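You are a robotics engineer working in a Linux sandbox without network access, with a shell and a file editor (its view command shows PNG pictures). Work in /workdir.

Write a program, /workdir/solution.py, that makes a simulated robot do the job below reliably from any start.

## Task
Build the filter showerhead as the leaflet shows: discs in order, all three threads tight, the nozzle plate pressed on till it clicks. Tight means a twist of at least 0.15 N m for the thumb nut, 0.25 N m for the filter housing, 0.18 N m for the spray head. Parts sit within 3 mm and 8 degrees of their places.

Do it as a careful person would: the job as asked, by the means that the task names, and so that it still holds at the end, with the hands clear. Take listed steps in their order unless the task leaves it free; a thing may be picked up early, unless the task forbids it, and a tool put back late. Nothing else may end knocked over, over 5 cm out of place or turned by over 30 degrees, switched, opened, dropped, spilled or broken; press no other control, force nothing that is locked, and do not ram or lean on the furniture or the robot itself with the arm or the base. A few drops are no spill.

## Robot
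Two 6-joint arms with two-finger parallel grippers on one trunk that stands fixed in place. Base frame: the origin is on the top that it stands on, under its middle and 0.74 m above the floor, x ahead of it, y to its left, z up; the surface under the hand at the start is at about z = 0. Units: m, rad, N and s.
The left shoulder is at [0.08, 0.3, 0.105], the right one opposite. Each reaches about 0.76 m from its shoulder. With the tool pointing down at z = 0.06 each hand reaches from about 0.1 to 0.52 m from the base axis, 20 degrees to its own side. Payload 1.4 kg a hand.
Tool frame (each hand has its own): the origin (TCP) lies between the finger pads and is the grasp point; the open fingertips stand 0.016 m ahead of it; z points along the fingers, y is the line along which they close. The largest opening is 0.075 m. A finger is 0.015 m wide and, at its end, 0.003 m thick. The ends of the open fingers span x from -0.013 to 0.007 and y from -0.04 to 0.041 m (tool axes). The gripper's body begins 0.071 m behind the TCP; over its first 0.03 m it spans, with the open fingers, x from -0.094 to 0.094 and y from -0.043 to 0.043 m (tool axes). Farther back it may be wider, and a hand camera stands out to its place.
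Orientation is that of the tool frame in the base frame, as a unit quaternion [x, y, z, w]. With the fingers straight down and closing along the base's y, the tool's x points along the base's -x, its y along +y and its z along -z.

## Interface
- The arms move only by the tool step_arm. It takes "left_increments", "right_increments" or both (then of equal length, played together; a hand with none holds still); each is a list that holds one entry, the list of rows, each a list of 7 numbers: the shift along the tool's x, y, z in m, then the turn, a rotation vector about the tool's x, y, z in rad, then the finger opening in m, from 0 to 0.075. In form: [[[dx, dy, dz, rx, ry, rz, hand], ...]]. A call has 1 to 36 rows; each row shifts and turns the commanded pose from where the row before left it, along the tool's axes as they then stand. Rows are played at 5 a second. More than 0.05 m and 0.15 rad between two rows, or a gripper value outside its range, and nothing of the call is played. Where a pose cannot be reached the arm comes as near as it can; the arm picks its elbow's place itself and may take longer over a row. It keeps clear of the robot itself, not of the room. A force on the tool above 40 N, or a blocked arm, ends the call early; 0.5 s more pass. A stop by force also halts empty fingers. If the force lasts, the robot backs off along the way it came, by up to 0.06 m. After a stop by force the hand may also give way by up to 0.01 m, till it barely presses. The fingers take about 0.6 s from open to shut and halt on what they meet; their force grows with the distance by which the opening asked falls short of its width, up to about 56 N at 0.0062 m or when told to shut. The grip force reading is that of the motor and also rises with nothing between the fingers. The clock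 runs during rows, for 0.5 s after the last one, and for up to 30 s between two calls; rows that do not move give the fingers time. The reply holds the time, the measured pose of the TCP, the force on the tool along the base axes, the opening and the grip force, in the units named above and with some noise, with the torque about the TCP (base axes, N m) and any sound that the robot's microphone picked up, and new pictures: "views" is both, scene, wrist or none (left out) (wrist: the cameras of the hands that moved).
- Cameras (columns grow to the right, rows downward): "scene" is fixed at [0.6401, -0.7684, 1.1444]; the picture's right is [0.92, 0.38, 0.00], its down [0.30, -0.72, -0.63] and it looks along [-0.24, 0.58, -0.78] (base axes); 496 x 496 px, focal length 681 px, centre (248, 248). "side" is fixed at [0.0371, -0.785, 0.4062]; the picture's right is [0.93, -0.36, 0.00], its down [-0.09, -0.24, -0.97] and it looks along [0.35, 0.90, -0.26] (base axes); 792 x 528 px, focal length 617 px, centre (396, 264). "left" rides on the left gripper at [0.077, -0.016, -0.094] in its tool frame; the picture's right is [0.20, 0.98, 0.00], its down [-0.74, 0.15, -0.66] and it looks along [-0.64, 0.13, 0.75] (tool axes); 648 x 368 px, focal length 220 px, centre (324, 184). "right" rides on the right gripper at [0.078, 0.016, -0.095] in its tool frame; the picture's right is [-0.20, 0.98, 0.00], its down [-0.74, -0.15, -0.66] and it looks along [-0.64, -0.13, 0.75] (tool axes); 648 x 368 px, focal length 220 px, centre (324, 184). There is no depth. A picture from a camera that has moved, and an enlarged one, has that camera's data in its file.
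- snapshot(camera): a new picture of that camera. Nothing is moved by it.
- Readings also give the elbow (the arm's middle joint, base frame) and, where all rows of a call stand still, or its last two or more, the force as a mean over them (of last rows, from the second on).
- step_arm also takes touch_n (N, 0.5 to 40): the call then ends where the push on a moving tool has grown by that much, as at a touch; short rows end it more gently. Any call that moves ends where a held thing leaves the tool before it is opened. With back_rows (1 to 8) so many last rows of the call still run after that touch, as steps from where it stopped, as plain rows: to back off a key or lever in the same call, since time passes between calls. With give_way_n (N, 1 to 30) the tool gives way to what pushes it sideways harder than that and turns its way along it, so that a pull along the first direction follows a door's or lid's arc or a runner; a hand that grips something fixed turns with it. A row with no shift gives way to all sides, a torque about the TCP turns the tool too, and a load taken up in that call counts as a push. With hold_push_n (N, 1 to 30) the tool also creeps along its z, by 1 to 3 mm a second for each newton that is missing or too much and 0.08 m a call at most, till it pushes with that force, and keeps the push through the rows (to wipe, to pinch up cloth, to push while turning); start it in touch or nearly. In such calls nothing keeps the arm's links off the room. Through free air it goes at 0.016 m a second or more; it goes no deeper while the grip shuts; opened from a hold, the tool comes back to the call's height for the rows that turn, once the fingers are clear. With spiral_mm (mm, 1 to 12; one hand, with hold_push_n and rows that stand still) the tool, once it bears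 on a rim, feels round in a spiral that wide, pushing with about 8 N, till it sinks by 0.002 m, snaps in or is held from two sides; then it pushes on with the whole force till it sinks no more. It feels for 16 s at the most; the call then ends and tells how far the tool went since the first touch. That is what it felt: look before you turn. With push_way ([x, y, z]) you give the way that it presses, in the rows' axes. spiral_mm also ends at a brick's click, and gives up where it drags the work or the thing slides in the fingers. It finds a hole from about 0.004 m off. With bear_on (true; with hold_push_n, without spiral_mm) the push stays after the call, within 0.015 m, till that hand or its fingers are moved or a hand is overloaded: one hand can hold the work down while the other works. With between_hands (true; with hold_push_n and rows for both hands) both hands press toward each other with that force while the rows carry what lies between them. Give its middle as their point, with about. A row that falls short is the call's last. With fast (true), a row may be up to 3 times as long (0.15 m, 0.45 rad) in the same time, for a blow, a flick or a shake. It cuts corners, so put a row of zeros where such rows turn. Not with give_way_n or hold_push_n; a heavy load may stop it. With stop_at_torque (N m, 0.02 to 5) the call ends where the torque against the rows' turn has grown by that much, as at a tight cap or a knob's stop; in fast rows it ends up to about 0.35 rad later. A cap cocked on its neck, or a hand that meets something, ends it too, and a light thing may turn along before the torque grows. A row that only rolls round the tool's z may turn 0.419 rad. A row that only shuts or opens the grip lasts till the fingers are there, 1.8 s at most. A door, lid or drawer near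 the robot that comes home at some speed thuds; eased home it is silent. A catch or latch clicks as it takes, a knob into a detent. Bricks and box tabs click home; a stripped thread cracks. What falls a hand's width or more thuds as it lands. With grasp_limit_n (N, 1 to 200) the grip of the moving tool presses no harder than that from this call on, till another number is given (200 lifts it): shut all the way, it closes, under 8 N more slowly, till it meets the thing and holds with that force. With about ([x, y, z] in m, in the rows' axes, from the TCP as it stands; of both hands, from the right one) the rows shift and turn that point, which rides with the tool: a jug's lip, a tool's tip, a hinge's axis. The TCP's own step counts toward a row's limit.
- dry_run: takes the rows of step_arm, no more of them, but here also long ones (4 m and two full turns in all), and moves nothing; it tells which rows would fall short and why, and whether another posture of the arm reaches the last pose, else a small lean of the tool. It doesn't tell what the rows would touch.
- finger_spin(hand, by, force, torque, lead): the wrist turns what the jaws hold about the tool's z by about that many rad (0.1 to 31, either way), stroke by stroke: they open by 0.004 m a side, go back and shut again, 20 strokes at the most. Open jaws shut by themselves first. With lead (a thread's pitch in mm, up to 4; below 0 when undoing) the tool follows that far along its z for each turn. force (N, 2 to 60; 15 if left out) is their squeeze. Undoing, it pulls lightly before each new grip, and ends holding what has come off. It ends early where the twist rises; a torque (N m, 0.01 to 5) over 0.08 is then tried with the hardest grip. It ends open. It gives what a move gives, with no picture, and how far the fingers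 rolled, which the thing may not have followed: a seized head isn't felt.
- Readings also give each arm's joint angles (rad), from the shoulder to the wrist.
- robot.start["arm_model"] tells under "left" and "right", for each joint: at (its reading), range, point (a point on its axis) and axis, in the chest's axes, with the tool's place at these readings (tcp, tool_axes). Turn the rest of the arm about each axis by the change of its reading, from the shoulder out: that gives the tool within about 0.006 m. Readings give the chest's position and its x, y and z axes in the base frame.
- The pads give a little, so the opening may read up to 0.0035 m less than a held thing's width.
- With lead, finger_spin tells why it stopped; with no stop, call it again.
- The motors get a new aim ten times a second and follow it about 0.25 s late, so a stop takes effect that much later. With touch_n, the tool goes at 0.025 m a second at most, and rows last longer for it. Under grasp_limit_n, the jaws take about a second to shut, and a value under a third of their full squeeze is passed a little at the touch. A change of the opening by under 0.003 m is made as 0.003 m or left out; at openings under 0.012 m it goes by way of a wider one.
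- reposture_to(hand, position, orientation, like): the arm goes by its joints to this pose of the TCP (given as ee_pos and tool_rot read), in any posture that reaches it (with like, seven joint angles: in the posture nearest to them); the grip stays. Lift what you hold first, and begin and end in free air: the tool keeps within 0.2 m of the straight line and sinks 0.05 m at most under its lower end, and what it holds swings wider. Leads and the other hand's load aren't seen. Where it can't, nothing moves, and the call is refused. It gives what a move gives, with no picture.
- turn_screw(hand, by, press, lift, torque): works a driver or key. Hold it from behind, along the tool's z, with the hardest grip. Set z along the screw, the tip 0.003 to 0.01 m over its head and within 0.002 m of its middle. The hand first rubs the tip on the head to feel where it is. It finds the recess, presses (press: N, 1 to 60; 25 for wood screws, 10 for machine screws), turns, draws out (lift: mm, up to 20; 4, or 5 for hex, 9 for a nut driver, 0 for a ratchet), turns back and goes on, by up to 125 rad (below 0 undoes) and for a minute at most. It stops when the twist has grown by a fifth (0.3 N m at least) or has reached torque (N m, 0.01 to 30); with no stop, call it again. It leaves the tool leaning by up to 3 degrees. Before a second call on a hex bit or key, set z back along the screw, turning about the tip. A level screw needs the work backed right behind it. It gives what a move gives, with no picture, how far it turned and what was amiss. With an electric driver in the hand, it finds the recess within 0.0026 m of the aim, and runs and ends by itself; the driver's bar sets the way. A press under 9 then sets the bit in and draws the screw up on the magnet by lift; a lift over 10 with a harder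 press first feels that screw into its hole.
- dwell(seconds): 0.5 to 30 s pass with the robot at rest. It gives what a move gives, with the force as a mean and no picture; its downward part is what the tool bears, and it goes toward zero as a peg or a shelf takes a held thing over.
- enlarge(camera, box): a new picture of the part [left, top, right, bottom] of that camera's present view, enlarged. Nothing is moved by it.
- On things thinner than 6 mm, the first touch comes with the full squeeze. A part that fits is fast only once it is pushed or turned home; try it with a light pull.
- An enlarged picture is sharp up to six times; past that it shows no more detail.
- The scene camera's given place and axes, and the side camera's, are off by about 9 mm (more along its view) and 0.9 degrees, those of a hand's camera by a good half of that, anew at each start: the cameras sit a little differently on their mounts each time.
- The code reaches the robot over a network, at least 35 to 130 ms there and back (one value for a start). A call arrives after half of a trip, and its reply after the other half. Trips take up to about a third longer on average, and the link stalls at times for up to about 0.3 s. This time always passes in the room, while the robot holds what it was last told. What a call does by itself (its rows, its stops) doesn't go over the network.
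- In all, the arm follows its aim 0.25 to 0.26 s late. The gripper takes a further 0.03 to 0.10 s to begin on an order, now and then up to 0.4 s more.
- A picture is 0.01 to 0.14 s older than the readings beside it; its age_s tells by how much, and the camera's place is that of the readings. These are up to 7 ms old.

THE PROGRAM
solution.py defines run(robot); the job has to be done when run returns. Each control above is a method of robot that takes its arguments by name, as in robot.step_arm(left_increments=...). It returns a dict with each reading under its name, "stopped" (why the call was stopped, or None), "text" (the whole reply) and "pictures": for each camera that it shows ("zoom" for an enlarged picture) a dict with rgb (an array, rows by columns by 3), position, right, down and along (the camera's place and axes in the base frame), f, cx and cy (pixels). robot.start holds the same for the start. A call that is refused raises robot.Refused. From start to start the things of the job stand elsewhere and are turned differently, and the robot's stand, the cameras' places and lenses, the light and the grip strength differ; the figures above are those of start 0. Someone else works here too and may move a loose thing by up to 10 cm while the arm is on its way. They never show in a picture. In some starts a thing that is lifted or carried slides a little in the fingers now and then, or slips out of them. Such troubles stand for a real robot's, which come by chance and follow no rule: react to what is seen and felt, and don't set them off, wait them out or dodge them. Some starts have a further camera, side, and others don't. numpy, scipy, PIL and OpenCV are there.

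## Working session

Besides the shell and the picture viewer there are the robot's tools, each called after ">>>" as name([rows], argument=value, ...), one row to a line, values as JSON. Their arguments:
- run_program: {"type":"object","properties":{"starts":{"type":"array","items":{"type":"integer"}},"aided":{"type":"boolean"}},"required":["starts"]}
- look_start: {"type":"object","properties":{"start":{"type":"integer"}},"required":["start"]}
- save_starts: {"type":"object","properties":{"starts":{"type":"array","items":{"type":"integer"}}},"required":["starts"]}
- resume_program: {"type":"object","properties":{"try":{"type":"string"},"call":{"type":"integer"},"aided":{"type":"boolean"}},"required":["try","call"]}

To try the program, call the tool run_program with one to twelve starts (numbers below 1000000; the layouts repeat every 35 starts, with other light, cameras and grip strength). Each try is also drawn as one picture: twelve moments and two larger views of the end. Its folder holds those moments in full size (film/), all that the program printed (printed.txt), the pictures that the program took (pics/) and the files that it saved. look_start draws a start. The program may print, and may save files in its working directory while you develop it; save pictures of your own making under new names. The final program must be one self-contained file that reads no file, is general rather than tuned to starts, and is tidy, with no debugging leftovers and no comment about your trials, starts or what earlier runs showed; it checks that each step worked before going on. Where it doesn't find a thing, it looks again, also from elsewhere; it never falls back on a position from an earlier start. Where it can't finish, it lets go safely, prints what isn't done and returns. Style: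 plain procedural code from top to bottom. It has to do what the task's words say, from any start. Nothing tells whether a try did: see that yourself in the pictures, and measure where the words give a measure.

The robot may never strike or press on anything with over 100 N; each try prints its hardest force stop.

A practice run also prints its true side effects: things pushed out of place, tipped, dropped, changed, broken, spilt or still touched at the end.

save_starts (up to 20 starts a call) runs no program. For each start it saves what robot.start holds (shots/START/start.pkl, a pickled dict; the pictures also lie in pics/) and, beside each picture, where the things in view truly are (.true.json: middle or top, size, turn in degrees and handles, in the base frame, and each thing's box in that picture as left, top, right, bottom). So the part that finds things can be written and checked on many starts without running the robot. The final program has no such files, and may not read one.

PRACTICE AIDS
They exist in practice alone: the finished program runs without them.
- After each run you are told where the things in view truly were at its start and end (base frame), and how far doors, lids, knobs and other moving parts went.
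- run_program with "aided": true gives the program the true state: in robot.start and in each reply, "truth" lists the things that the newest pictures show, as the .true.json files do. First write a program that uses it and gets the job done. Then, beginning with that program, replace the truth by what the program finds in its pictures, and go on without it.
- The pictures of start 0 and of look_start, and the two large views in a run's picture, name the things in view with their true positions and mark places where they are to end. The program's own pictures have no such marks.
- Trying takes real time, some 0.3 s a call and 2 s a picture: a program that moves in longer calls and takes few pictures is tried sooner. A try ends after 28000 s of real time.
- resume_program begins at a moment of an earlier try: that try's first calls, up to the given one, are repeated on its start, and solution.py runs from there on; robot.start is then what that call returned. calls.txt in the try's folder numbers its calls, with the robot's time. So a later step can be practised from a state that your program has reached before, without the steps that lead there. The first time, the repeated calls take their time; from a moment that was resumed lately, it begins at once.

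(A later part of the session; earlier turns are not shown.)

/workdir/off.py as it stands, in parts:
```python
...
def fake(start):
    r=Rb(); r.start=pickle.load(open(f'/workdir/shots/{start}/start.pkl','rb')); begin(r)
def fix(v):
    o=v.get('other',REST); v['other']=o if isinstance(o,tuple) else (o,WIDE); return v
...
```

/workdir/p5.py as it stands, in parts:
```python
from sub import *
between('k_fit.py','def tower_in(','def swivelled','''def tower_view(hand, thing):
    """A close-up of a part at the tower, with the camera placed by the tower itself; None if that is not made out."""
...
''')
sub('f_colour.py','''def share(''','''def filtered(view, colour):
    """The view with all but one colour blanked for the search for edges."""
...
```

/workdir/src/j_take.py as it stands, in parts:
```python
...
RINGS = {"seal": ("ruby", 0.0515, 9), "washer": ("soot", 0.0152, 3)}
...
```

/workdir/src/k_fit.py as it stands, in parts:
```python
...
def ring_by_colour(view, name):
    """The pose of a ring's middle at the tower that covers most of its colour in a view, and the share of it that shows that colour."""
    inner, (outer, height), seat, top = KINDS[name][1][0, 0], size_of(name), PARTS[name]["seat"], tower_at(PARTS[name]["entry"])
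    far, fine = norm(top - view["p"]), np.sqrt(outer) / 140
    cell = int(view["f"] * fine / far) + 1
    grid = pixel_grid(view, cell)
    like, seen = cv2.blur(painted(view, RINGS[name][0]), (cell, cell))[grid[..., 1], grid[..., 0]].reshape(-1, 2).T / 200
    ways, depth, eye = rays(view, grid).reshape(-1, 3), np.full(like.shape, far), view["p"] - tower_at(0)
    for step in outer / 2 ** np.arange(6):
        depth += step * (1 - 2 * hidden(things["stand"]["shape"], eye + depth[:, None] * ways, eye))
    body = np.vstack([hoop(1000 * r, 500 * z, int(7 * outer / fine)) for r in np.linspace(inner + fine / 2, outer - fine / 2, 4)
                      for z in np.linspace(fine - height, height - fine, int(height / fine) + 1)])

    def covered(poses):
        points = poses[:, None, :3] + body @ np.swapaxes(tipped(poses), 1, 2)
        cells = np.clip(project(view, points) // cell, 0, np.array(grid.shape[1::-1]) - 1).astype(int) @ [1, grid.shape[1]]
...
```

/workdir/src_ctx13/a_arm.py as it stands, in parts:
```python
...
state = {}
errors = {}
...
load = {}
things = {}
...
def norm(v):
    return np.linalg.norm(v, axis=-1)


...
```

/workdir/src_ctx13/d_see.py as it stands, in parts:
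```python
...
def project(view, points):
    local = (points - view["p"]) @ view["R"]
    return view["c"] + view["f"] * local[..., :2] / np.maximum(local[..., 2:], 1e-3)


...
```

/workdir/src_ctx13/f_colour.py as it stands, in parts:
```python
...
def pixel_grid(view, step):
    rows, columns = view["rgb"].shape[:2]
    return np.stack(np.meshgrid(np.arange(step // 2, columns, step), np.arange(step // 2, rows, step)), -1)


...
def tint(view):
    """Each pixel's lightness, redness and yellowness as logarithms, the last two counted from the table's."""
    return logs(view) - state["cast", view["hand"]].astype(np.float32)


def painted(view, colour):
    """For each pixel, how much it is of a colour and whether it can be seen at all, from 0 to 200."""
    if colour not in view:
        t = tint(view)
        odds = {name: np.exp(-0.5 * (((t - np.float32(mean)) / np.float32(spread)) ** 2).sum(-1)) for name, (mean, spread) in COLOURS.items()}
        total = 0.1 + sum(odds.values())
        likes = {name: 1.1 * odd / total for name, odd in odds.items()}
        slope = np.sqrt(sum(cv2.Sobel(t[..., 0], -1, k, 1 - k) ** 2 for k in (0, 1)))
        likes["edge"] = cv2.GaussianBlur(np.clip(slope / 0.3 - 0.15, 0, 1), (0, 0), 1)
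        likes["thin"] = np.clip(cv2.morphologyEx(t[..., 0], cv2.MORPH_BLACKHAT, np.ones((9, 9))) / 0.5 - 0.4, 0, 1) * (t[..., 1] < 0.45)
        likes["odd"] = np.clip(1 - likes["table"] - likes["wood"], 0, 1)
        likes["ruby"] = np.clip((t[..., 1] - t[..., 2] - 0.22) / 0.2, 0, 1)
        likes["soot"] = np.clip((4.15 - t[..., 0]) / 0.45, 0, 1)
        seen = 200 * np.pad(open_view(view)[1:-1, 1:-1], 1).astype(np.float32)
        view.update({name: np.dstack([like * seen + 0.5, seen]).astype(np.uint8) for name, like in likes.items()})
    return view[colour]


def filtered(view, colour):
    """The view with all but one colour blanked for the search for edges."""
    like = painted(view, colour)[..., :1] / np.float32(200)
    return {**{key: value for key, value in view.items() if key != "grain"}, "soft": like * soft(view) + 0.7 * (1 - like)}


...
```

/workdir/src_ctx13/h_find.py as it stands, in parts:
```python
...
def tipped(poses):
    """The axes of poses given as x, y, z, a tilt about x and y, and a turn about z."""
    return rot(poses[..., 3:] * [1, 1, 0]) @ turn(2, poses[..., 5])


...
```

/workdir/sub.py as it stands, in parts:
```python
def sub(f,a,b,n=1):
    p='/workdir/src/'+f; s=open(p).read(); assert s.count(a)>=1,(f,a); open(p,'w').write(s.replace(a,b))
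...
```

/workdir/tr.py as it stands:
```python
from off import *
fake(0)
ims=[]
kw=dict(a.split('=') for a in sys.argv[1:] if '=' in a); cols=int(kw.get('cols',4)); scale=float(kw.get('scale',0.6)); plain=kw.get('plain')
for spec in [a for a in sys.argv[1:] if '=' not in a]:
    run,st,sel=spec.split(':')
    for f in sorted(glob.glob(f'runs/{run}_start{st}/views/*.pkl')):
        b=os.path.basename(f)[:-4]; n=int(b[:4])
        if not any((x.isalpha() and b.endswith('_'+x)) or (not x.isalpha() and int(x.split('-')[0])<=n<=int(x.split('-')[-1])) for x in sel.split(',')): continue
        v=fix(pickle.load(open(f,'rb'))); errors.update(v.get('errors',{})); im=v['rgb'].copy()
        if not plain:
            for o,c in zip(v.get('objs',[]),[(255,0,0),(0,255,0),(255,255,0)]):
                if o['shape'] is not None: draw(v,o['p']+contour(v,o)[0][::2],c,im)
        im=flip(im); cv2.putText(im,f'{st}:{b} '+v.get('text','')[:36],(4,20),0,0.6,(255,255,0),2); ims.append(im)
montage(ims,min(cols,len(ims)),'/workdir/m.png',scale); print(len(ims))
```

>>> run_program(starts=[14,16,17,18,22,29], aided=true)

```text
start 14: the program ran to its end; ended at 403 s after 299 calls; force stops 0; side effects: none; picture: runs/078_start14/film.png
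truly, at the start (base frame, m): housing seal middle [0.29, -0.165, 0.02], turned -90.0 degrees; mesh screen middle [0.368, -0.132, 0.004], turned -132.0 degrees; copper filter disc middle [0.274, 0.214, 0.007], turned 71.0 degrees; calcium filter disc middle [0.263, -0.05, 0.007], turned 98.0 degrees; carbon filter disc middle [0.336, 0.399, 0.007], turned -124.0 degrees; clay filter disc middle [0.195, 0.368, 0.007], turned -157.0 degrees; zeolite filter disc middle [0.445, 0.186, 0.007], turned 177.0 degrees; mesh screen middle [0.4, 0.306, 0.004], turned -34.0 degrees; flow limiter middle [0.527, -0.029, 0.01], turned -22.0 degrees; rubber washer middle [0.303, -0.231, 0.016], turned -89.0 degrees; thumb nut middle [0.37, 0.216, 0.007], turned 33.0 degrees; filter housing middle [0.595, -0.367, 0.029], turned -82.0 degrees; spray head middle [0.238, 0.04, 0.031], turned 164.0 degrees; nozzle plate middle [0.457, -0.195, 0.007], turned 102.0 degrees; leaflet middle [0.659, 0.27, 0.133], turned -91.0 degrees; masking tape middle [0.68, -0.56, 0.013], turned -95.0 degrees
truly, at the end (base frame, m): housing seal middle [0.361, -0.014, 0.068], turned 115.0 degrees; mesh screen middle [0.368, -0.132, 0.004], turned -132.0 degrees; copper filter disc middle [0.274, 0.214, 0.007], turned 71.0 degrees; calcium filter disc middle [0.263, -0.05, 0.007], turned 98.0 degrees; carbon filter disc middle [0.336, 0.399, 0.007], turned -124.0 degrees; clay filter disc middle [0.195, 0.368, 0.007], turned -157.0 degrees; zeolite filter disc middle [0.445, 0.186, 0.007], turned 177.0 degrees; mesh screen middle [0.4, 0.306, 0.004], turned -34.0 degrees; flow limiter middle [0.527, -0.029, 0.01], turned -22.0 degrees; rubber washer middle [0.303, -0.231, 0.016], turned -89.0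 degrees; thumb nut middle [0.37, 0.216, 0.007], turned 33.0 degrees; filter housing middle [0.595, -0.367, 0.029], turned -82.0 degrees; spray head middle [0.238, 0.04, 0.031], turned 164.0 degrees; nozzle plate middle [0.457, -0.195, 0.007], turned 102.0 degrees; leaflet middle [0.659, 0.27, 0.133], turned -91.0 degrees
A mishap: the seal does not go on.
Stopped: the seal slipped out of the fingers. Not done: seal, first mesh, copper disc, calcium disc, carbon disc, clay disc, zeolite disc, second mesh, thumb nut, housing, flow limiter, washer, spray head, nozzle plate.

start 16: the program ran to its end; ended at 1903 s after 1105 calls; force stops 0; side effects: none; picture: runs/078_start16/film.png
truly, at the start (base frame, m): housing seal middle [0.23, -0.039, 0.02], turned -135.0 degrees; mesh screen middle [0.33, 0.105, 0.004], turned 95.0 degrees; copper filter disc middle [0.488, 0.123, 0.007], turned -64.0 degrees; calcium filter disc middle [0.516, 0.287, 0.007], turned -72.0 degrees; carbon filter disc middle [0.432, 0.189, 0.007], turned 23.0 degrees; clay filter disc middle [0.555, 0.071, 0.007], turned 90.0 degrees; zeolite filter disc middle [0.479, -0.101, 0.007], turned 44.0 degrees; mesh screen middle [0.596, 0.182, 0.004], turned 154.0 degrees; flow limiter middle [0.396, -0.188, 0.01], turned -65.0 degrees; rubber washer middle [0.184, -0.085, 0.02], turned -135.0 degrees; thumb nut middle [0.586, 0.335, 0.007], turned 172.0 degrees; filter housing middle [0.332, -0.091, 0.029], turned -9.0 degrees; spray head middle [0.289, -0.186, 0.031], turned -117.0 degrees; nozzle plate middle [0.153, -0.216, 0.007], turned -16.0 degrees; masking tape middle [0.226, -0.594, 0.013], turned -140.0 degrees; leaflet middle [0.745, -0.039, 0.133],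 turned -136.0 degrees
truly, at the end (base frame, m): housing seal middle [0.396, 0.029, 0.063], turned -120.0 degrees; mesh screen middle [0.396, 0.028, 0.151], turned 99.0 degrees; copper filter disc middle [0.397, 0.028, 0.089], turned -78.0 degrees; calcium filter disc middle [0.396, 0.028, 0.101], turned -112.0 degrees; carbon filter disc middle [0.397, 0.028, 0.114], turned 0.0 degrees; clay filter disc middle [0.397, 0.028, 0.127], turned 70.0 degrees; zeolite filter disc middle [0.396, 0.028, 0.14], turned 33.0 degrees; mesh screen middle [0.396, 0.028, 0.078], turned 75.0 degrees; flow limiter middle [0.396, 0.028, 0.195], turned -40.0 degrees; rubber washer middle [0.396, 0.029, 0.199], turned -32.0 degrees; thumb nut middle [0.396, 0.028, 0.161], turned 118.0 degrees; filter housing middle [0.396, 0.028, 0.131], turned -137.0 degrees; spray head middle [0.289, -0.186, 0.031], turned -117.0 degrees; nozzle plate middle [0.153, -0.216, 0.007], turned -16.0 degrees; masking tape middle [0.226, -0.594, 0.013], turned -140.0 degrees
A mishap: the washer slipped out of the fingers.
The washer does not sit in its place yet.
Stopped: the washer is nowhere to be seen. Not done: washer, spray head, nozzle plate.

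start 17: the program ran to its end; ended at 2141 s after 1295 calls; force stops 0; side effects: none; picture: runs/078_start17/film.png
truly, at the start (base frame, m): housing seal middle [0.34, -0.215, 0.02], turned -90.0 degrees; mesh screen middle [0.511, 0.171, 0.004], turned 130.0 degrees; copper filter disc middle [0.511, 0.045, 0.007], turned -20.0 degrees; calcium filter disc middle [0.263, 0.111, 0.007], turned 51.0 degrees; carbon filter disc middle [0.513, -0.033, 0.007], turned 51.0 degrees; clay filter disc middle [0.391, 0.17, 0.007], turned -76.0 degrees; zeolite filter disc middle [0.458, 0.268, 0.007], turned -1.0 degrees; mesh screen middle [0.211, 0.324, 0.004], turned -85.0 degrees; flow limiter middle [0.459, -0.363, 0.01], turned -134.0 degrees; rubber washer middle [0.352, -0.28, 0.016], turned -95.0 degrees; thumb nut middle [0.416, 0.059, 0.007], turned -62.0 degrees; filter housing middle [0.551, -0.188, 0.029], turned 170.0 degrees; spray head middle [0.273, -0.013, 0.031], turned -75.0 degrees; nozzle plate middle [0.223, -0.393, 0.007], turned 36.0 degrees; leaflet middle [0.713, 0.202, 0.133], turned -89.0 degrees
truly, at the end (base frame, m): housing seal middle [0.41, -0.05, 0.063], turned -53.0 degrees; mesh screen middle [0.409, -0.05, 0.151], turned 115.0 degrees; copper filter disc middle [0.41, -0.051, 0.088], turned -30.0 degrees; calcium filter disc middle [0.41, -0.051, 0.101], turned 51.0 degrees; carbon filter disc middle [0.41, -0.05, 0.114], turned 65.0 degrees; clay filter disc middle [0.41, -0.05, 0.127], turned -112.0 degrees; zeolite filter disc middle [0.411, -0.05, 0.14], turned -50.0 degrees; mesh screen middle [0.41, -0.051, 0.078], turned 173.0 degrees; flow limiter middle [0.409, -0.05, 0.195], turned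 -80.0 degrees; rubber washer middle [0.409, -0.05, 0.199], turned 150.0 degrees; thumb nut middle [0.41, -0.05, 0.161], turned -74.0 degrees; filter housing middle [0.41, -0.05, 0.131], turned -156.0 degrees; spray head middle [0.41, -0.05, 0.214], turned -104.0 degrees; nozzle plate middle [0.41, -0.05, 0.243], turned 141.0 degrees
A mishap: the housing slipped out of the fingers.
A mishap: the washer slipped out of the fingers.

start 18: the program ran to its end; ended at 2277 s after 1385 calls; force stops 0; side effects: none; picture: runs/078_start18/film.png
truly, at the start (base frame, m): housing seal middle [0.29, -0.165, 0.02], turned -90.0 degrees; mesh screen middle [0.38, 0.14, 0.004], turned -166.0 degrees; copper filter disc middle [0.224, 0.035, 0.007], turned 179.0 degrees; calcium filter disc middle [0.196, -0.084, 0.007], turned 155.0 degrees; carbon filter disc middle [0.482, 0.091, 0.007], turned 171.0 degrees; clay filter disc middle [0.27, 0.108, 0.007], turned -79.0 degrees; zeolite filter disc middle [0.302, 0.348, 0.007], turned 15.0 degrees; mesh screen middle [0.425, 0.316, 0.004], turned 113.0 degrees; flow limiter middle [0.293, -0.343, 0.01], turned -7.0 degrees; rubber washer middle [0.297, -0.229, 0.016], turned -90.0 degrees; thumb nut middle [0.48, 0.018, 0.007], turned 45.0 degrees; filter housing middle [0.462, -0.161, 0.029], turned -3.0 degrees; spray head middle [0.425, -0.316, 0.031], turned -28.0 degrees; nozzle plate middle [0.186, -0.174, 0.007], turned -84.0 degrees; leaflet middle [0.646, 0.197, 0.133], turned -87.0 degrees; masking tape middle [0.68, -0.56, 0.013], turned -95.0 degrees
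truly, at the end (base frame, m): housing seal middle [0.36, 0.0, 0.063], turned -33.0 degrees; mesh screen middle [0.36, 0.0, 0.078], turned -168.0 degrees; copper filter disc middle [0.36, -0.001, 0.088], turned 162.0 degrees; calcium filter disc middle [0.36, 0.0, 0.101], turned 153.0 degrees; carbon filter disc middle [0.36, 0.0, 0.114], turned -156.0 degrees; clay filter disc middle [0.36, 0.0, 0.127], turned -80.0 degrees; zeolite filter disc middle [0.36, -0.001, 0.14], turned -39.0 degrees; mesh screen middle [0.361, 0.0, 0.151], turned 63.0 degrees; flow limiter middle [0.36, 0.0, 0.195], turned 41.0 degrees; rubber washer middle [0.36, 0.0, 0.199], turned -63.0 degrees; thumb nut middle [0.36, 0.0, 0.161], turned 34.0 degrees; filter housing middle [0.36, 0.0, 0.131], turned 125.0 degrees; spray head middle [0.36, 0.0, 0.214], turned 10.0 degrees; nozzle plate middle [0.36, 0.0, 0.243], turned -54.0 degrees; leaflet middle [0.646, 0.197, 0.133], turned -87.0 degrees

start 22: the program ran to its end; ended at 1868 s after 1127 calls; force stops 0; side effects: none; picture: runs/078_start22/film.png
truly, at the start (base frame, m): housing seal middle [0.29, -0.165, 0.02], turned -90.0 degrees; mesh screen middle [0.37, 0.136, 0.004], turned 70.0 degrees; copper filter disc middle [0.267, 0.157, 0.007], turned -20.0 degrees; calcium filter disc middle [0.303, 0.235, 0.007], turned -49.0 degrees; carbon filter disc middle [0.471, -0.046, 0.007], turned -55.0 degrees; clay filter disc middle [0.33, 0.321, 0.007], turned -141.0 degrees; zeolite filter disc middle [0.482, 0.215, 0.007], turned 109.0 degrees; mesh screen middle [0.46, 0.131, 0.004], turned 41.0 degrees; flow limiter middle [0.537, -0.054, 0.01], turned 75.0 degrees; rubber washer middle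 [0.278, -0.228, 0.016], turned -95.0 degrees; thumb nut middle [0.249, -0.015, 0.007], turned -114.0 degrees; filter housing middle [0.508, -0.423, 0.029], turned -59.0 degrees; spray head middle [0.37, -0.405, 0.031], turned 143.0 degrees; nozzle plate middle [0.529, -0.236, 0.007], turned -1.0 degrees; leaflet middle [0.659, 0.214, 0.133], turned -92.0 degrees; masking tape middle [0.68, -0.56, 0.013], turned -95.0 degrees
truly, at the end (base frame, m): housing seal middle [0.36, -0.001, 0.063], turned -81.0 degrees; mesh screen middle [0.361, 0.0, 0.078], turned 65.0 degrees; copper filter disc middle [0.36, -0.001, 0.088], turned -31.0 degrees; calcium filter disc middle [0.36, -0.001, 0.101], turned -76.0 degrees; carbon filter disc middle [0.361, 0.0, 0.114], turned -21.0 degrees; clay filter disc middle [0.36, -0.001, 0.127], turned 165.0 degrees; zeolite filter disc middle [0.359, 0.0, 0.14], turned 64.0 degrees; mesh screen middle [0.36, 0.0, 0.151], turned 8.0 degrees; flow limiter middle [0.36, 0.0, 0.195], turned 81.0 degrees; rubber washer middle [0.359, -0.001, 0.199], turned -41.0 degrees; thumb nut middle [0.36, 0.0, 0.161], turned -61.0 degrees; filter housing middle [0.36, 0.0, 0.131], turned 145.0 degrees; spray head middle [0.158, -0.34, 0.024], turned 71.0 degrees; nozzle plate middle [0.529, -0.236, 0.007], turned -1.0 degrees; leaflet middle [0.659, 0.214, 0.133], turned -92.0 degrees
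A mishap: the spray head slipped out of the fingers.
Stopped: the spray head is nowhere to be seen. Not done: spray head, nozzle plate.

start 29: the program ran to its end; ended at 2053 s after 1293 calls; force stops 0; side effects: none; picture: runs/078_start29/film.png
truly, at the start (base frame, m): housing seal middle [0.124, -0.004, 0.02], turned -135.0 degrees; mesh screen middle [0.47, 0.103, 0.004], turned -84.0 degrees; copper filter disc middle [0.309, 0.356, 0.007], turned 57.0 degrees; calcium filter disc middle [0.436, 0.242, 0.007], turned -130.0 degrees; carbon filter disc middle [0.378, 0.032, 0.007], turned 10.0 degrees; clay filter disc middle [0.208, 0.276, 0.007], turned 91.0 degrees; zeolite filter disc middle [0.139, 0.134, 0.007], turned 77.0 degrees; mesh screen middle [0.499, 0.303, 0.004], turned -77.0 degrees; flow limiter middle [0.063, 0.124, 0.01], turned -44.0 degrees; rubber washer middle [0.08, -0.046, 0.016], turned -144.0 degrees; thumb nut middle [0.507, 0.161, 0.007], turned -99.0 degrees; filter housing middle [0.219, -0.041, 0.029], turned -60.0 degrees; spray head middle [0.261, -0.125, 0.031], turned -86.0 degrees; nozzle plate middle [0.008, -0.12, 0.007], turned 11.0 degrees; leaflet middle [0.695, 0.052, 0.133], turned -132.0 degrees; masking tape middle [0.12, -0.559, 0.013], turned -140.0 degrees
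truly, at the end (base frame, m): housing seal middle [0.29, 0.063, 0.063], turned -135.0 degrees; mesh screen middle [0.29, 0.063, 0.078], turned -112.0 degrees; copper filter disc middle [0.29, 0.063, 0.088], turned 2.0 degrees; calcium filter disc middle [0.289, 0.063, 0.101], turned -167.0 degrees; carbon filter disc middle [0.29, 0.063, 0.114], turned 31.0 degrees; clay filter disc middle [0.29, 0.063, 0.127], turned 11.0 degrees; zeolite filter disc middle [0.29, 0.063, 0.14], turned 61.0 degrees; mesh screen middle [0.29, 0.063, 0.151], turned -119.0 degrees; flow limiter middle [0.289, 0.064, 0.195], turned -97.0 degrees; rubber washer middle [0.289, 0.064, 0.198], turned -159.0 degrees; thumb nut middle [0.29, 0.064, 0.161], turned -132.0 degrees; filter housing middle [0.29, 0.064, 0.131], turned -41.0 degrees; spray head middle [0.29, 0.064, 0.214], turned -83.0 degrees; nozzle plate middle [0.29, 0.064, 0.243], turned 143.0 degrees; masking tape middle [0.12, -0.559, 0.013], turned -140.0 degrees
A mishap: the housing slipped out of the fingers.
```

```bash
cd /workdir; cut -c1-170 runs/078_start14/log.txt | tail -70
```

```text
firm [0.61 0.55 0.57 0.67 0.55 0.58 0.63 0.6  0.55 0.66 0.63 0.54]
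leaf:116 boar:79 stan:98 copp:103 clay:79 zeol:108 carb:102 thum:96 firs:109 seco:114 calc:75 spra:105 nozz:118 flow:107 hous:96 seal:112 wash:97 wall:0
== checkpoint survey call 56 t 133.7 cpu 82 MB 503 wall 7059
seal right 0.23 shift (inf,)
  take [48.  0.] [ 298. -161.   17.] [-0.    0.01  1.  ]
  look 59 seal 0.66 [-0.2  0.7  1.3] [-0.01  0.    1.  ]
  look 61 seal 0.78 [ 0.1 -0.6 -0.1] [-0.  0.  1.]
  at [-0.1 -0.4  1.2]
  grip n74 F [0.7 1.2 0.1] w 0.0048 g 12.3
  tower 81 right 0.28 [-2.9  0.8 84.8] [-6.4  7.5] [-1.3  0.5 -0.1]
  tower 82 left 0.45 [ 1.3  1.3 85.2] [-6.8  7. ] [-0.5  0.6 -0. ]
  off [0.3 2.1 3.1] [-7.   7.2]
  tower 86 right 0.35 [ 0.3  0.2 83.4] [-7.1  7.3] [-1.   0.2 -0.2]
  tower 87 left 0.49 [ 1.   0.5 83.7] [-7.3  6.9] [-0.5  0.6 -0. ]
  off [1.  0.5 1.6] [-7.5  7.1]
  sunk [ 0.4  0.7 83.5] n99 F [-1.2 -1.8  4.5] w 0.0048 g 12.5
  sunk [ 1.  -0.3 83.6] n108 F [-2.4 -1.4  4.8] w 0.0048 g 13.1
  sunk [ 0.8  1.9 83.5] n117 F [-2.8 -2.5  7.3] w 0.0048 g 12.5
  sunk [ 2.  -0.1 83.3] n126 F [-1.2  0.5  2.4] w 0.0048 g 13.1
  sunk [ 0.3  1.7 83.3] n135 F [-2.  -2.6  6.3] w 0.0048 g 12.7
  sunk [ 2.   0.6 83.1] n144 F [-4.  -3.1  6.2] w 0.0048 g 12.8
  sunk [ 0.1  1.3 82.9] n153 F [1.2 0.8 2.6] w 0.0048 g 12.9
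  tower 155 right 0.30 [-1.9  0.1 82.9] [-9.   4.9] [-1.6  1.1 -0.6]
  tower 156 left 0.46 [ 0.7  1.1 83.3] [-9.1  4.2] [-1.   1.  -0.2]
  off [0.6 1.2 1.2] [-9.6  4.6]
  sunk [ 0.6  0.9 83.2] n169 F [ 0.5 -0.2  3.8] w 0.0048 g 12.7
  sunk [ 0.4  0.  83.3] n178 F [-1.7 -0.2  3.9] w 0.0048 g 12.8
  sunk [ 1.3  1.5 83.3] n187 F [-2.1 -2.2  3.2] w 0.0048 g 12.7
  sunk [ 2.1  0.2 83. ] n196 F [-1.   0.6  3.6] w 0.0048 g 12.8
  sunk [ 0.3  2.6 83.1] n205 F [1.4 1.2 2.1] w 0.0048 g 12.8
  sunk [ 2.1  1.7 83.3] n214 F [-1.4 -0.3  3.2] w 0.0048 g 12.7
  sunk [-0.4  0.6 82.9] n223 F [0.9 1.  1.6] w 0.0048 g 12.6
  tower 225 right 0.33 [-1.1  1.1 82.5] [-10.5   2.8] [-0.6  0.1 -0.4]
  tower 226 left 0.51 [-0.4  1.  82.5] [-10.6   2.1] [-0.9  1.  -0.2]
  off [-0.7  1.3  0.5] [-11.    2.5]
  sunk [ 0.8  0.8 82.7] n237 F [-0.6 -0.5  4.4] w 0.0048 g 12.9
  sunk [ 0.3 -0.1 82.7] n246 F [0.6 1.8 1.6] w 0.0048 g 12.2
  sunk [ 1.   3.  82.7] n255 F [-2.5 -0.9  4.3] w 0.0048 g 12.3
  sunk [ 2.2  0.7 82.5] n264 F [0.4 2.7 1. ] w 0.0048 g 12.4
  sunk [-0.5  2.1 82.8] n273 F [-1.3 -0.3  3.5] w 0.0048 g 12.6
  sunk [ 2.   1.6 82.8] n282 F [-2.8 -0.1  4.6] w 0.0048 g 12.4
  sunk [-0.6  0.1 82.6] n291 F [1.2 1.4 2.3] w 0.0048 g 12.2
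TROUBLE the seal does not go on
  TRUE seal [359   0  85] tilt 13 yaw -50.0 size [0.059, 0.059, 0.005]
STOP 294 stopped in row 11 (right hand): the held thing left the tool; the commanded pose is now the measured one
== checkpoint stopped call 296 t 394.6 cpu 92 MB 503 wall 7304
```

```bash
cd /workdir; sed -n '/checkpoint flow/,$p' runs/078_start16/log.txt | cut -c1-150 | head -60; echo; sed -n '/checkpoint washer/,$p' runs/078_start22/log.txt | cut -c1-150
```

```text
== checkpoint flow limiter call 894 t 1498.5 cpu 120 MB 499 wall 8415
washer left 0.32 shift (inf,)
  take [50.  0.] [191. -83.  18.] [0.03 0.01 1.  ]
  look 898 washer 0.72 [ 0.3 -0.1 -2.4] [-0.01 -0.    1.  ]
  look 901 washer 0.70 [ 0.2 -0.7  1.2] [-0.  0.  1.]
  at [-0.4  0.6  0.4]
  grip n909 F [-0.5  0.5  1.6] w 0.017 g 5.4
STOP 910 stopped in row 6 (left hand): the held thing left the tool; the commanded pose is now the measured one
TROUBLE the washer slipped out of the fingers
  TRUE washer [213 -85  11] tilt 180 yaw -42.0 size [0.021, 0.02, 0.005]
  sighted 0.73 [219. -85.]
  sighted 0.3 [242. -43.]
  found 0.75 [220. -83.  10.] [-0.01 -0.01  1.  ]
washer right 0.22 shift (inf,)
  take [42. 36.] [220. -83.   8.] [-0.01 -0.01  1.  ]
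  look 928 washer 0.76 [-0.1 -0.1 -0.5] [-0.02 -0.    1.  ]
  look 932 washer 0.82 [-0.3  0.2  0.8] [-0.01  0.    1.  ]
  at [0.4 0.3 0.5]
  grip n939 F [ 1.  -0.1  0.7] w 0.0109 g 6.5
  tower 944 right 0.36 [  2.4   1.  212.7] [-6.3 -5.5] [-1.4 -0.1  0. ]
  tower 945 left 0.29 [  0.1   0.4 211.9] [2.6 0.1] [-4.5  2.5 -0.3]
  off [ 0.8 -0.1 -0.6] [1.8 0.2]
  sunk [ -0.1   0.1 206. ] n953 F [1.  1.1 1.7] w 0.0109 g 6.7
  ring 962 0.33
  ring 968 r 96 0.61 high 8.0 [0.2 1.2] [ 15. -16.]
  combed 201.6 far 5.5 top 206.3 shift 0 [0.5 0.4]
  pushed 3 [200.7] n985 F [-1.8 -1.1  1.9] w 0.0147 g 0.2
  ring 991 0.50
  ring 998 0.38
  TRUE washer [396  29 199] tilt 180 yaw -32.0 size [0.021, 0.02, 0.005]
  ring 1003 0.36
  ring 1006 0.20
  sighted 0.43 [220. -19.]
  sighted 0.28 [485. -10.]
  sighted 0.26 [251.  16.]
  found 0.4 [230. -30.  24.] [0.57 0.59 0.58]
  found 0.16 [477.   6.  11.] [-0.79  0.62  0.  ]
  found 0.25 [251.  29.  18.] [-0.63 -0.65  0.43]
  sighted 0.3 [ 239. -546.]
  sighted 0.26 [229. -34.]
  found 0.2 [ 243. -544.   11.] [ 0.32  0.95 -0.03]
  found 0.35 [231. -34.  26.] [0.6  0.52 0.61]
== checkpoint stopped call 1105 t 1902.7 cpu 161 MB 533 wall 8720

== checkpoint washer call 986 t 1563.9 cpu 127 MB 497 wall 8438
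spray head None inf shift (np.float64(0.009115712135998589), 'right')
  take [ 20. -18.] [ 388. -404.    0.] [0. 0. 1.]
  look 990 spray head 0.72 [-0.1 -1.6 -0.1] [0. 0. 1.]
  look 993 spray head 0.78 [0.1 0.6 0.3] [0. 0. 1.]
  at [-0.1 -0.2  0.1]
  grip n1000 F [-0.1 -0.6  1.4] w 0.057 g 53.0
STOP 1002 stopped in row 10 (right hand): the held thing left the tool; the commanded pose is now the measured one
  TEXT 1002 heard: thud
TROUBLE the spray head slipped out of the fingers
  TRUE spray head [ 158 -340   24] tilt 73 yaw 71.0 size [0.058, 0.058, 0.062]
  sighted 0.55 [ 287. -696.]
  sighted 0.53 [ 480. -676.]
  sighted 0.53 [ 533. -699.]
  found 0.26 [ 274. -722.   27.] [-0.04 -0.96  0.29]
  found 0.31 [ 496. -661.   24.] [-0.   -0.95  0.3 ]
  found 0.2 [ 526. -704.   36.] [ 0.8  -0.49 -0.34]
  found 0.12 [ 441. -548.   35.] [ 0.66  0.65 -0.37]
  sighted 0.79 [ 179. -339.]
  sighted 0.47 [554. 220.]
  sighted 0.44 [572. 168.]
  found 0.27 [586. 242.  50.] [ 0.25  0.44 -0.86]
  found 0.24 [593. 181.  43.] [-0.47  0.03 -0.88]
  sighted 0.48 [578. 133.]
  sighted 0.47 [ 611. -488.]
  sighted 0.47 [529. 307.]
  found 0.26 [585. 144.  42.] [ 0.45  0.25 -0.86]
  found 0.23 [ 638. -481.   46.] [ 0.2  -0.91 -0.35]
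  found 0.13 [527. 306.  24.] [0.92 0.25 0.3 ]
== checkpoint stopped call 1127 t 1867.9 cpu 175 MB 533 wall 8658
```

```bash
cd /workdir; python3 tr.py 078:14:86-156 078:16:944-1006 plain=1 cols=4 scale=0.6; ls runs/078_start14/film runs/078_start14/pics | tr '\n' ' ' | cut -c1-1500
```

```text
12
runs/078_start14/film: 00_0s.png 01_18s.png 02_42s.png 03_66s.png 04_114s.png 05_159s.png 06_188s.png 07_221s.png 08_259s.png 09_304s.png 10_355s.png 11_403s.png  runs/078_start14/pics: 000_left.json 000_left.png 000_right.json 000_right.png 000_scene.json 000_scene.png 000_side.json 000_side.png 005_left.json 005_left.png 007_left.json 007_left.png 010_left.json 010_left.png 012_left.json 012_left.png 015_left.json 015_left.png 017_left.json 017_left.png 020_left.json 020_left.png 022_left.json 022_left.png 026_right.json 026_right.png 029_right.json 029_right.png 031_right.json 031_right.png 033_right.json 033_right.png 036_right.json 036_right.png 038_right.json 038_right.png 041_right.json 041_right.png 043_right.json 043_right.png 048_zoom.json 048_zoom.png 049_left.json 049_left.png 051_zoom.json 051_zoom.png 052_left.json 052_left.png 055_zoom.json 055_zoom.png 056_left.json 056_left.png 061_zoom.json 061_zoom.png 062_right.json 062_right.png 064_zoom.json 064_zoom.png 065_right.json 065_right.png 068_zoom.json 068_zoom.png 069_right.json 069_right.png 074_zoom.json 074_zoom.png 076_zoom.json 076_zoom.png 099_zoom.json 099_zoom.png 100_zoom.json 100_zoom.png 105_zoom.json 105_zoom.png 106_zoom.json 106_zoom.png 179_zoom.json 179_zoom.png 180_zoom.json 180_zoom.png 253_zoom.json 253_zoom.png 254_zoom.json 254_zoom.png 324_left.json 324_left.png 324_scene.json 324_scene.png 
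```

View /workdir/m.png

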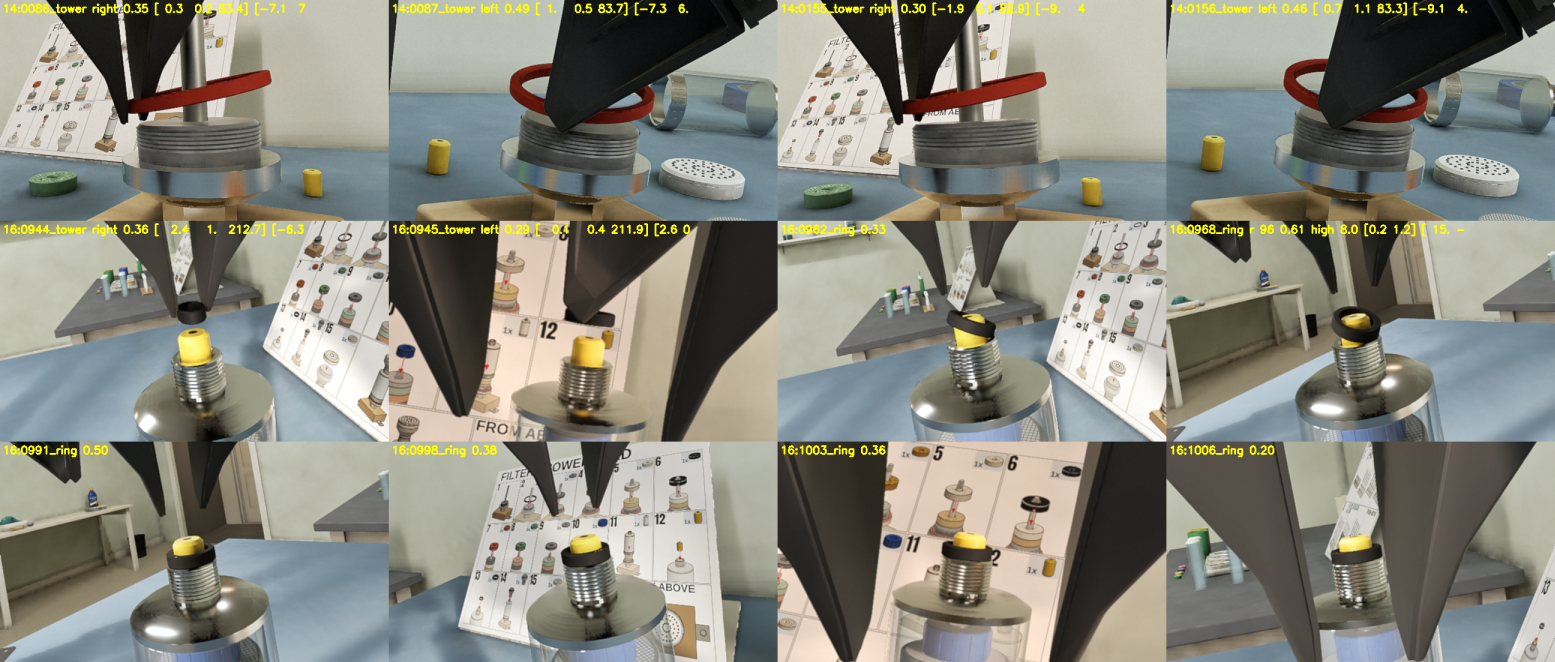

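```bash
cd /workdir; cat > t_h.py <<'EOF'
from off import *
fake(0)
for d in sorted(glob.glob('runs/07[2-9]_start*')):
    for f in sorted(glob.glob(d+'/views/*_ring.pkl')):
        v=fix(pickle.load(open(f,'rb'))); 
        if 'tower' not in v or v['tower']['shape'][:,1].max()<0.2 or v.get('cast') is None: continue
        state['cast',v['hand']]=v['cast']; t=tint(v); L=t[...,0]; P=v['tower']['p']*[1,1,0]
        c=project(v,P+[0,0,0.201]); r=v['f']*0.012/norm(v['p']-P-[0,0,0.2]); g=pixel_grid(v,1); m=norm(g-c)<r
        y=m&(t[...,2]>0.55)
        print(d[5:].replace('_start','/'),os.path.basename(f)[:4],v['text'][:14].ljust(14),'roi',np.percentile(L[m],[3,10,20,30,50]).round(2),'img',np.percentile(L,[5,50,90]).round(2),'yel',np.median(L[y]).round(2) if y.any() else None, 'dark tint',np.median(t[m&(L<np.percentile(L[m],15))],0)[1:].round(2))
EOF
python3 t_h.py | awk '{k=$1; c[k]++; if (c[k]<=3 || $3+0>0) print}'
```

```text
075/17 0318 r 35 0.87 high roi [2.68 2.88 3.04 3.31 4.2 ] img [3.66 4.94 5.16] yel 4.29 dark tint [0.21 0.17]
075/17 0339 r 36 0.90 high roi [2.86 3.06 3.22 3.61 4.51] img [3.76 4.97 5.19] yel 4.5 dark tint [0.21 0.18]
077/44 1030 l -36 0.76 hig roi [2.63 3.3  3.74 4.25 4.78] img [4.04 5.3  5.38] yel 4.83 dark tint [0.2  0.17]
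077/44 1038 l -90 0.73 hig roi [2.99 3.17 3.63 4.06 4.66] img [3.8  5.15 5.33] yel 4.59 dark tint [0.19 0.17]
077/44 1053 l -90 0.74 hig roi [2.99 3.19 3.66 3.98 4.66] img [3.79 5.15 5.33] yel 4.6 dark tint [0.19 0.18]
077/44 1128 0.17           roi [4.02 4.41 4.61 4.7  4.86] img [4.16 5.16 5.35] yel 4.84 dark tint [0.28 0.42]
077/44 1141 0.03           roi [4.02 4.38 4.58 4.64 4.87] img [3.83 5.1  5.28] yel 4.7 dark tint [0.35 0.51]
077/44 1146 0.02           roi [3.99 4.01 4.04 4.15 4.97] img [3.68 5.23 5.38] yel 5.04 dark tint [0.15 0.19]
077/44 1149 0.01           roi [4.59 4.8  4.91 4.98 5.13] img [3.94 4.86 5.57] yel 4.99 dark tint [0.25 0.3 ]
077/45 0983 r 60 0.82 high roi [2.99 3.19 3.5  3.85 4.5 ] img [3.75 4.98 5.25] yel 4.48 dark tint [0.22 0.2 ]
077/45 1003 r 60 0.82 high roi [3.08 3.38 3.65 4.   4.79] img [3.85 5.07 5.35] yel 4.76 dark tint [0.22 0.22]
077/46 1013 l -36 0.63 hig roi [3.07 3.36 3.58 3.88 4.48] img [4.13 5.42 5.52] yel 4.7 dark tint [0.21 0.2 ]
077/46 1031 l -36 0.64 hig roi [3.43 3.55 3.6  3.93 4.81] img [4.09 5.42 5.53] yel 4.81 dark tint [0.2  0.19]
077/46 1036 l -48 0.68 hig roi [3.41 3.51 3.58 3.97 4.77] img [4.12 5.29 5.44] yel 4.65 dark tint [0.19 0.19]
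077/47 1064 l -36 0.82 hig roi [3.28 3.52 3.63 4.32 4.77] img [4.31 5.38 5.54] yel 4.55 dark tint [0.2  0.19]
077/47 1077 l -36 0.84 hig roi [3.2  3.43 3.53 4.12 4.68] img [4.14 5.27 5.46] yel 4.41 dark tint [0.19 0.19]
077/47 1082 l -12 0.78 hig roi [3.2  3.36 3.48 3.89 4.69] img [4.26 5.34 5.45] yel 4.43 dark tint [0.21 0.2 ]
078/16 0962 0.33           roi [3.44 3.91 4.22 4.38 4.69] img [4.26 5.14 5.41] yel 5.14 dark tint [0.26 0.22]
078/16 0968 r 96 0.61 high roi [2.88 3.11 3.64 3.86 4.27] img [3.76 5.01 5.28] yel 4.57 dark tint [0.23 0.24]
078/16 0991 0.50           roi [3.03 3.46 3.99 4.08 4.47] img [3.79 4.99 5.26] yel 4.88 dark tint [0.23 0.24]
078/16 0998 0.38           roi [3.54 3.88 4.07 4.27 5.02] img [4.15 5.19 5.41] yel 5.15 dark tint [0.25 0.18]
078/16 1003 0.36           roi [3.47 3.96 4.19 4.47 4.84] img [3.78 4.97 5.39] yel 5.15 dark tint [0.21 0.17]
078/16 1006 0.20           roi [3.74 4.06 4.26 4.52 4.95] img [4.34 4.68 5.26] yel 5.2 dark tint [0.26 0.2 ]
078/17 1066 r 36 0.83 high roi [2.77 2.89 3.08 3.33 4.14] img [3.72 5.03 5.22] yel 4.42 dark tint [0.22 0.18]
078/17 1071 r 90 0.82 high roi [2.72 2.85 3.09 3.53 4.11] img [3.58 4.88 5.18] yel 4.17 dark tint [0.21 0.2 ]
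078/17 1093 r 90 0.85 high roi [2.81 3.   3.33 3.87 4.45] img [3.64 4.93 5.23] yel 4.51 dark tint [0.2 0.2]
078/18 1157 r 48 0.79 high roi [2.73 2.99 3.24 3.47 4.41] img [3.97 5.2  5.39] yel 4.38 dark tint [0.21 0.18]
078/18 1163 r 12 0.82 high roi [2.97 3.13 3.28 3.6  4.58] img [4.21 5.26 5.41] yel 4.28 dark tint [0.21 0.16]
078/18 1184 r 12 0.89 high roi [3.03 3.17 3.28 3.92 4.67] img [4.15 5.27 5.41] yel 4.5 dark tint [0.2  0.15]
078/22 0965 l -42 0.86 hig roi [2.77 3.08 3.53 3.91 4.62] img [3.85 5.17 5.27] yel 4.54 dark tint [0.18 0.17]
078/22 0985 l -42 0.87 hig roi [2.92 3.1  3.38 3.85 4.66] img [3.81 5.17 5.27] yel 4.58 dark tint [0.19 0.19]
078/29 1040 r 60 0.76 high roi [3.16 3.4  3.68 4.04 4.76] img [3.92 5.14 5.39] yel 4.85 dark tint [0.18 0.18]
078/29 1060 r 60 0.81 high roi [3.09 3.35 3.6  3.88 4.68] img [3.91 5.07 5.32] yel 4.79 dark tint [0.18 0.18]
```

```bash
cd /workdir; python3 - <<'EOF'
from sub import *
sub('f_colour.py','''        likes["soot"] = np.clip((4.15 - t[..., 0]) / 0.45, 0, 1)
''','''        limiter = (likes["yellow"] > 0.4) & (norm(pixel_grid(view, 1) - np.array(t.shape[1::-1]) / 2) < len(t) / 4)
        likes["soot"] = np.clip((max(np.median(np.r_[t[limiter, 0], [0] * 50]), 4.6) - 0.45 - t[..., 0]) / 0.35, 0, 1)
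''')
sub('f_colour.py','''    """For each pixel, how much it is of a colour and whether it can be seen at all, from 0 to 200."""''','''    """For each pixel, how much it is of a colour and whether it can be seen at all, from 0 to 200.

    Ruby is the seal's colour; soot is the washer's, which is much darker than the yellow limiter in the same light."""''')
EOF
cat > t_h.py <<'EOF'
from off import *
fake(0)
for d in sys.argv[1:]:
    out=[]
    for f in sorted(glob.glob(f'runs/{d}/views/*_ring.pkl')):
        v=fix(pickle.load(open(f,'rb'))); 
        if 'tower' not in v or v['tower']['shape'][:,1].max()<0.2 or v.get('cast') is None: continue
        state['cast',v['hand']]=v['cast']; errors.update(v['errors']); things['stand']=v['tower']
        m,s=ring_by_colour(filtered(v,'soot'),'washer'); ax=tipped(m)[:,2]
        t=v['text'].split(); old=t[0] if len(t)==1 else t[2]+'/'+t[4]
        out.append(f"{old}>{s:.2f}/{(m[2]-ax[2]*.0025+.0104*norm(ax[:2])-.1962)*1000:.1f}")
    print(d,*out)
EOF
(python3 t_h.py 078_start16 077_start46 078_start17 078_start29 > a.txt & python3 t_h.py 077_start44 077_start47 078_start18 > b.txt; wait); cat a.txt b.txt
```

```text
078_start16 0.33>0.85/9.9 0.61/8.0>0.72/11.7 0.50>0.65/13.9 0.38>0.89/0.1 0.36>0.88/1.2 0.20>0.84/1.2
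077_start46 0.63/13.0>0.75/13.0 0.64/7.9>0.80/8.0 0.68/7.7>0.77/8.0 0.61/-0.1>0.87/0.1
078_start17 0.83/7.8>0.84/8.1 0.82/8.6>0.84/8.9 0.85/0.4>0.87/0.5
078_start29 0.76/-0.4>0.88/0.4 0.81/-0.1>0.89/0.2
077_start44 0.76/11.8>0.84/12.1 0.73/12.4>0.78/11.9 0.74/9.8>0.81/9.9 0.70/9.6>0.81/9.7 0.76/11.8>0.81/12.0 0.72/11.9>0.78/11.9 0.64/12.9>0.78/12.2 0.81/12.6>0.82/12.7 0.17>0.36/22.9 0.00>0.00/10.6 0.03>0.08/11.6 0.02>0.64/20.8 0.01>0.03/4.3
077_start47 0.82/10.5>0.84/10.5 0.84/8.9>0.84/9.0 0.78/8.6>0.82/8.8 0.74/0.3>0.89/0.3
078_start18 0.79/8.4>0.80/8.7 0.82/8.8>0.82/9.1 0.89/0.4>0.88/0.7
```

```bash
cd /workdir; python3 - <<'EOF'
from sub import *
sub('k_fit.py','''    like, seen = cv2.blur(painted(view, RINGS[name][0]), (cell, cell))[grid[..., 1], grid[..., 0]].reshape(-1, 2).T / 200
''','''    paint = cv2.blur(painted(view, RINGS[name][0]), (cell, cell))[grid[..., 1], grid[..., 0]] / 200
    brush = cv2.getStructuringElement(cv2.MORPH_ELLIPSE, (int(0.005 * view["f"] / far / cell) * 2 + 1,) * 2)
    backdrop = cv2.morphologyEx((paint[..., 0] >= 0.3 * paint[..., 1]).astype(np.uint8), cv2.MORPH_OPEN, brush)
    like, seen = (paint * (1 - backdrop[..., None])).reshape(-1, 2).T
''')
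sub('k_fit.py','''and the share of it that shows that colour."""''','''and the share of it that shows that colour.

    Patches of that colour that are too wide for the ring belong to the backdrop and count neither way."""''')
EOF
(python3 t_h.py 078_start16 077_start46 078_start17 078_start29 > a.txt & python3 t_h.py 077_start44 077_start47 078_start18 > b.txt; wait); cat a.txt b.txt
```

```text
078_start16 0.33>0.85/9.9 0.61/8.0>0.74/9.3 0.50>0.80/1.9 0.38>0.89/0.1 0.36>0.88/1.2 0.20>0.82/0.6
077_start46 0.63/13.0>0.75/13.0 0.64/7.9>0.80/8.0 0.68/7.7>0.77/8.0 0.61/-0.1>0.87/0.1
078_start17 0.83/7.8>0.84/8.1 0.82/8.6>0.84/8.9 0.85/0.4>0.87/0.5
078_start29 0.76/-0.4>0.88/0.4 0.81/-0.1>0.89/0.2
077_start44 0.76/11.8>0.84/12.1 0.73/12.4>0.78/11.9 0.74/9.8>0.81/9.9 0.70/9.6>0.81/9.7 0.76/11.8>0.81/12.0 0.72/11.9>0.78/11.9 0.64/12.9>0.78/12.2 0.81/12.6>0.82/12.7 0.17>0.36/22.9 0.00>0.00/10.6 0.03>0.08/11.6 0.02>0.00/23.0 0.01>0.03/4.3
077_start47 0.82/10.5>0.84/10.5 0.84/8.9>0.84/9.0 0.78/8.6>0.82/8.8 0.74/0.3>0.89/0.3
078_start18 0.79/8.4>0.80/8.7 0.82/8.8>0.82/9.1 0.89/0.4>0.88/0.7
```

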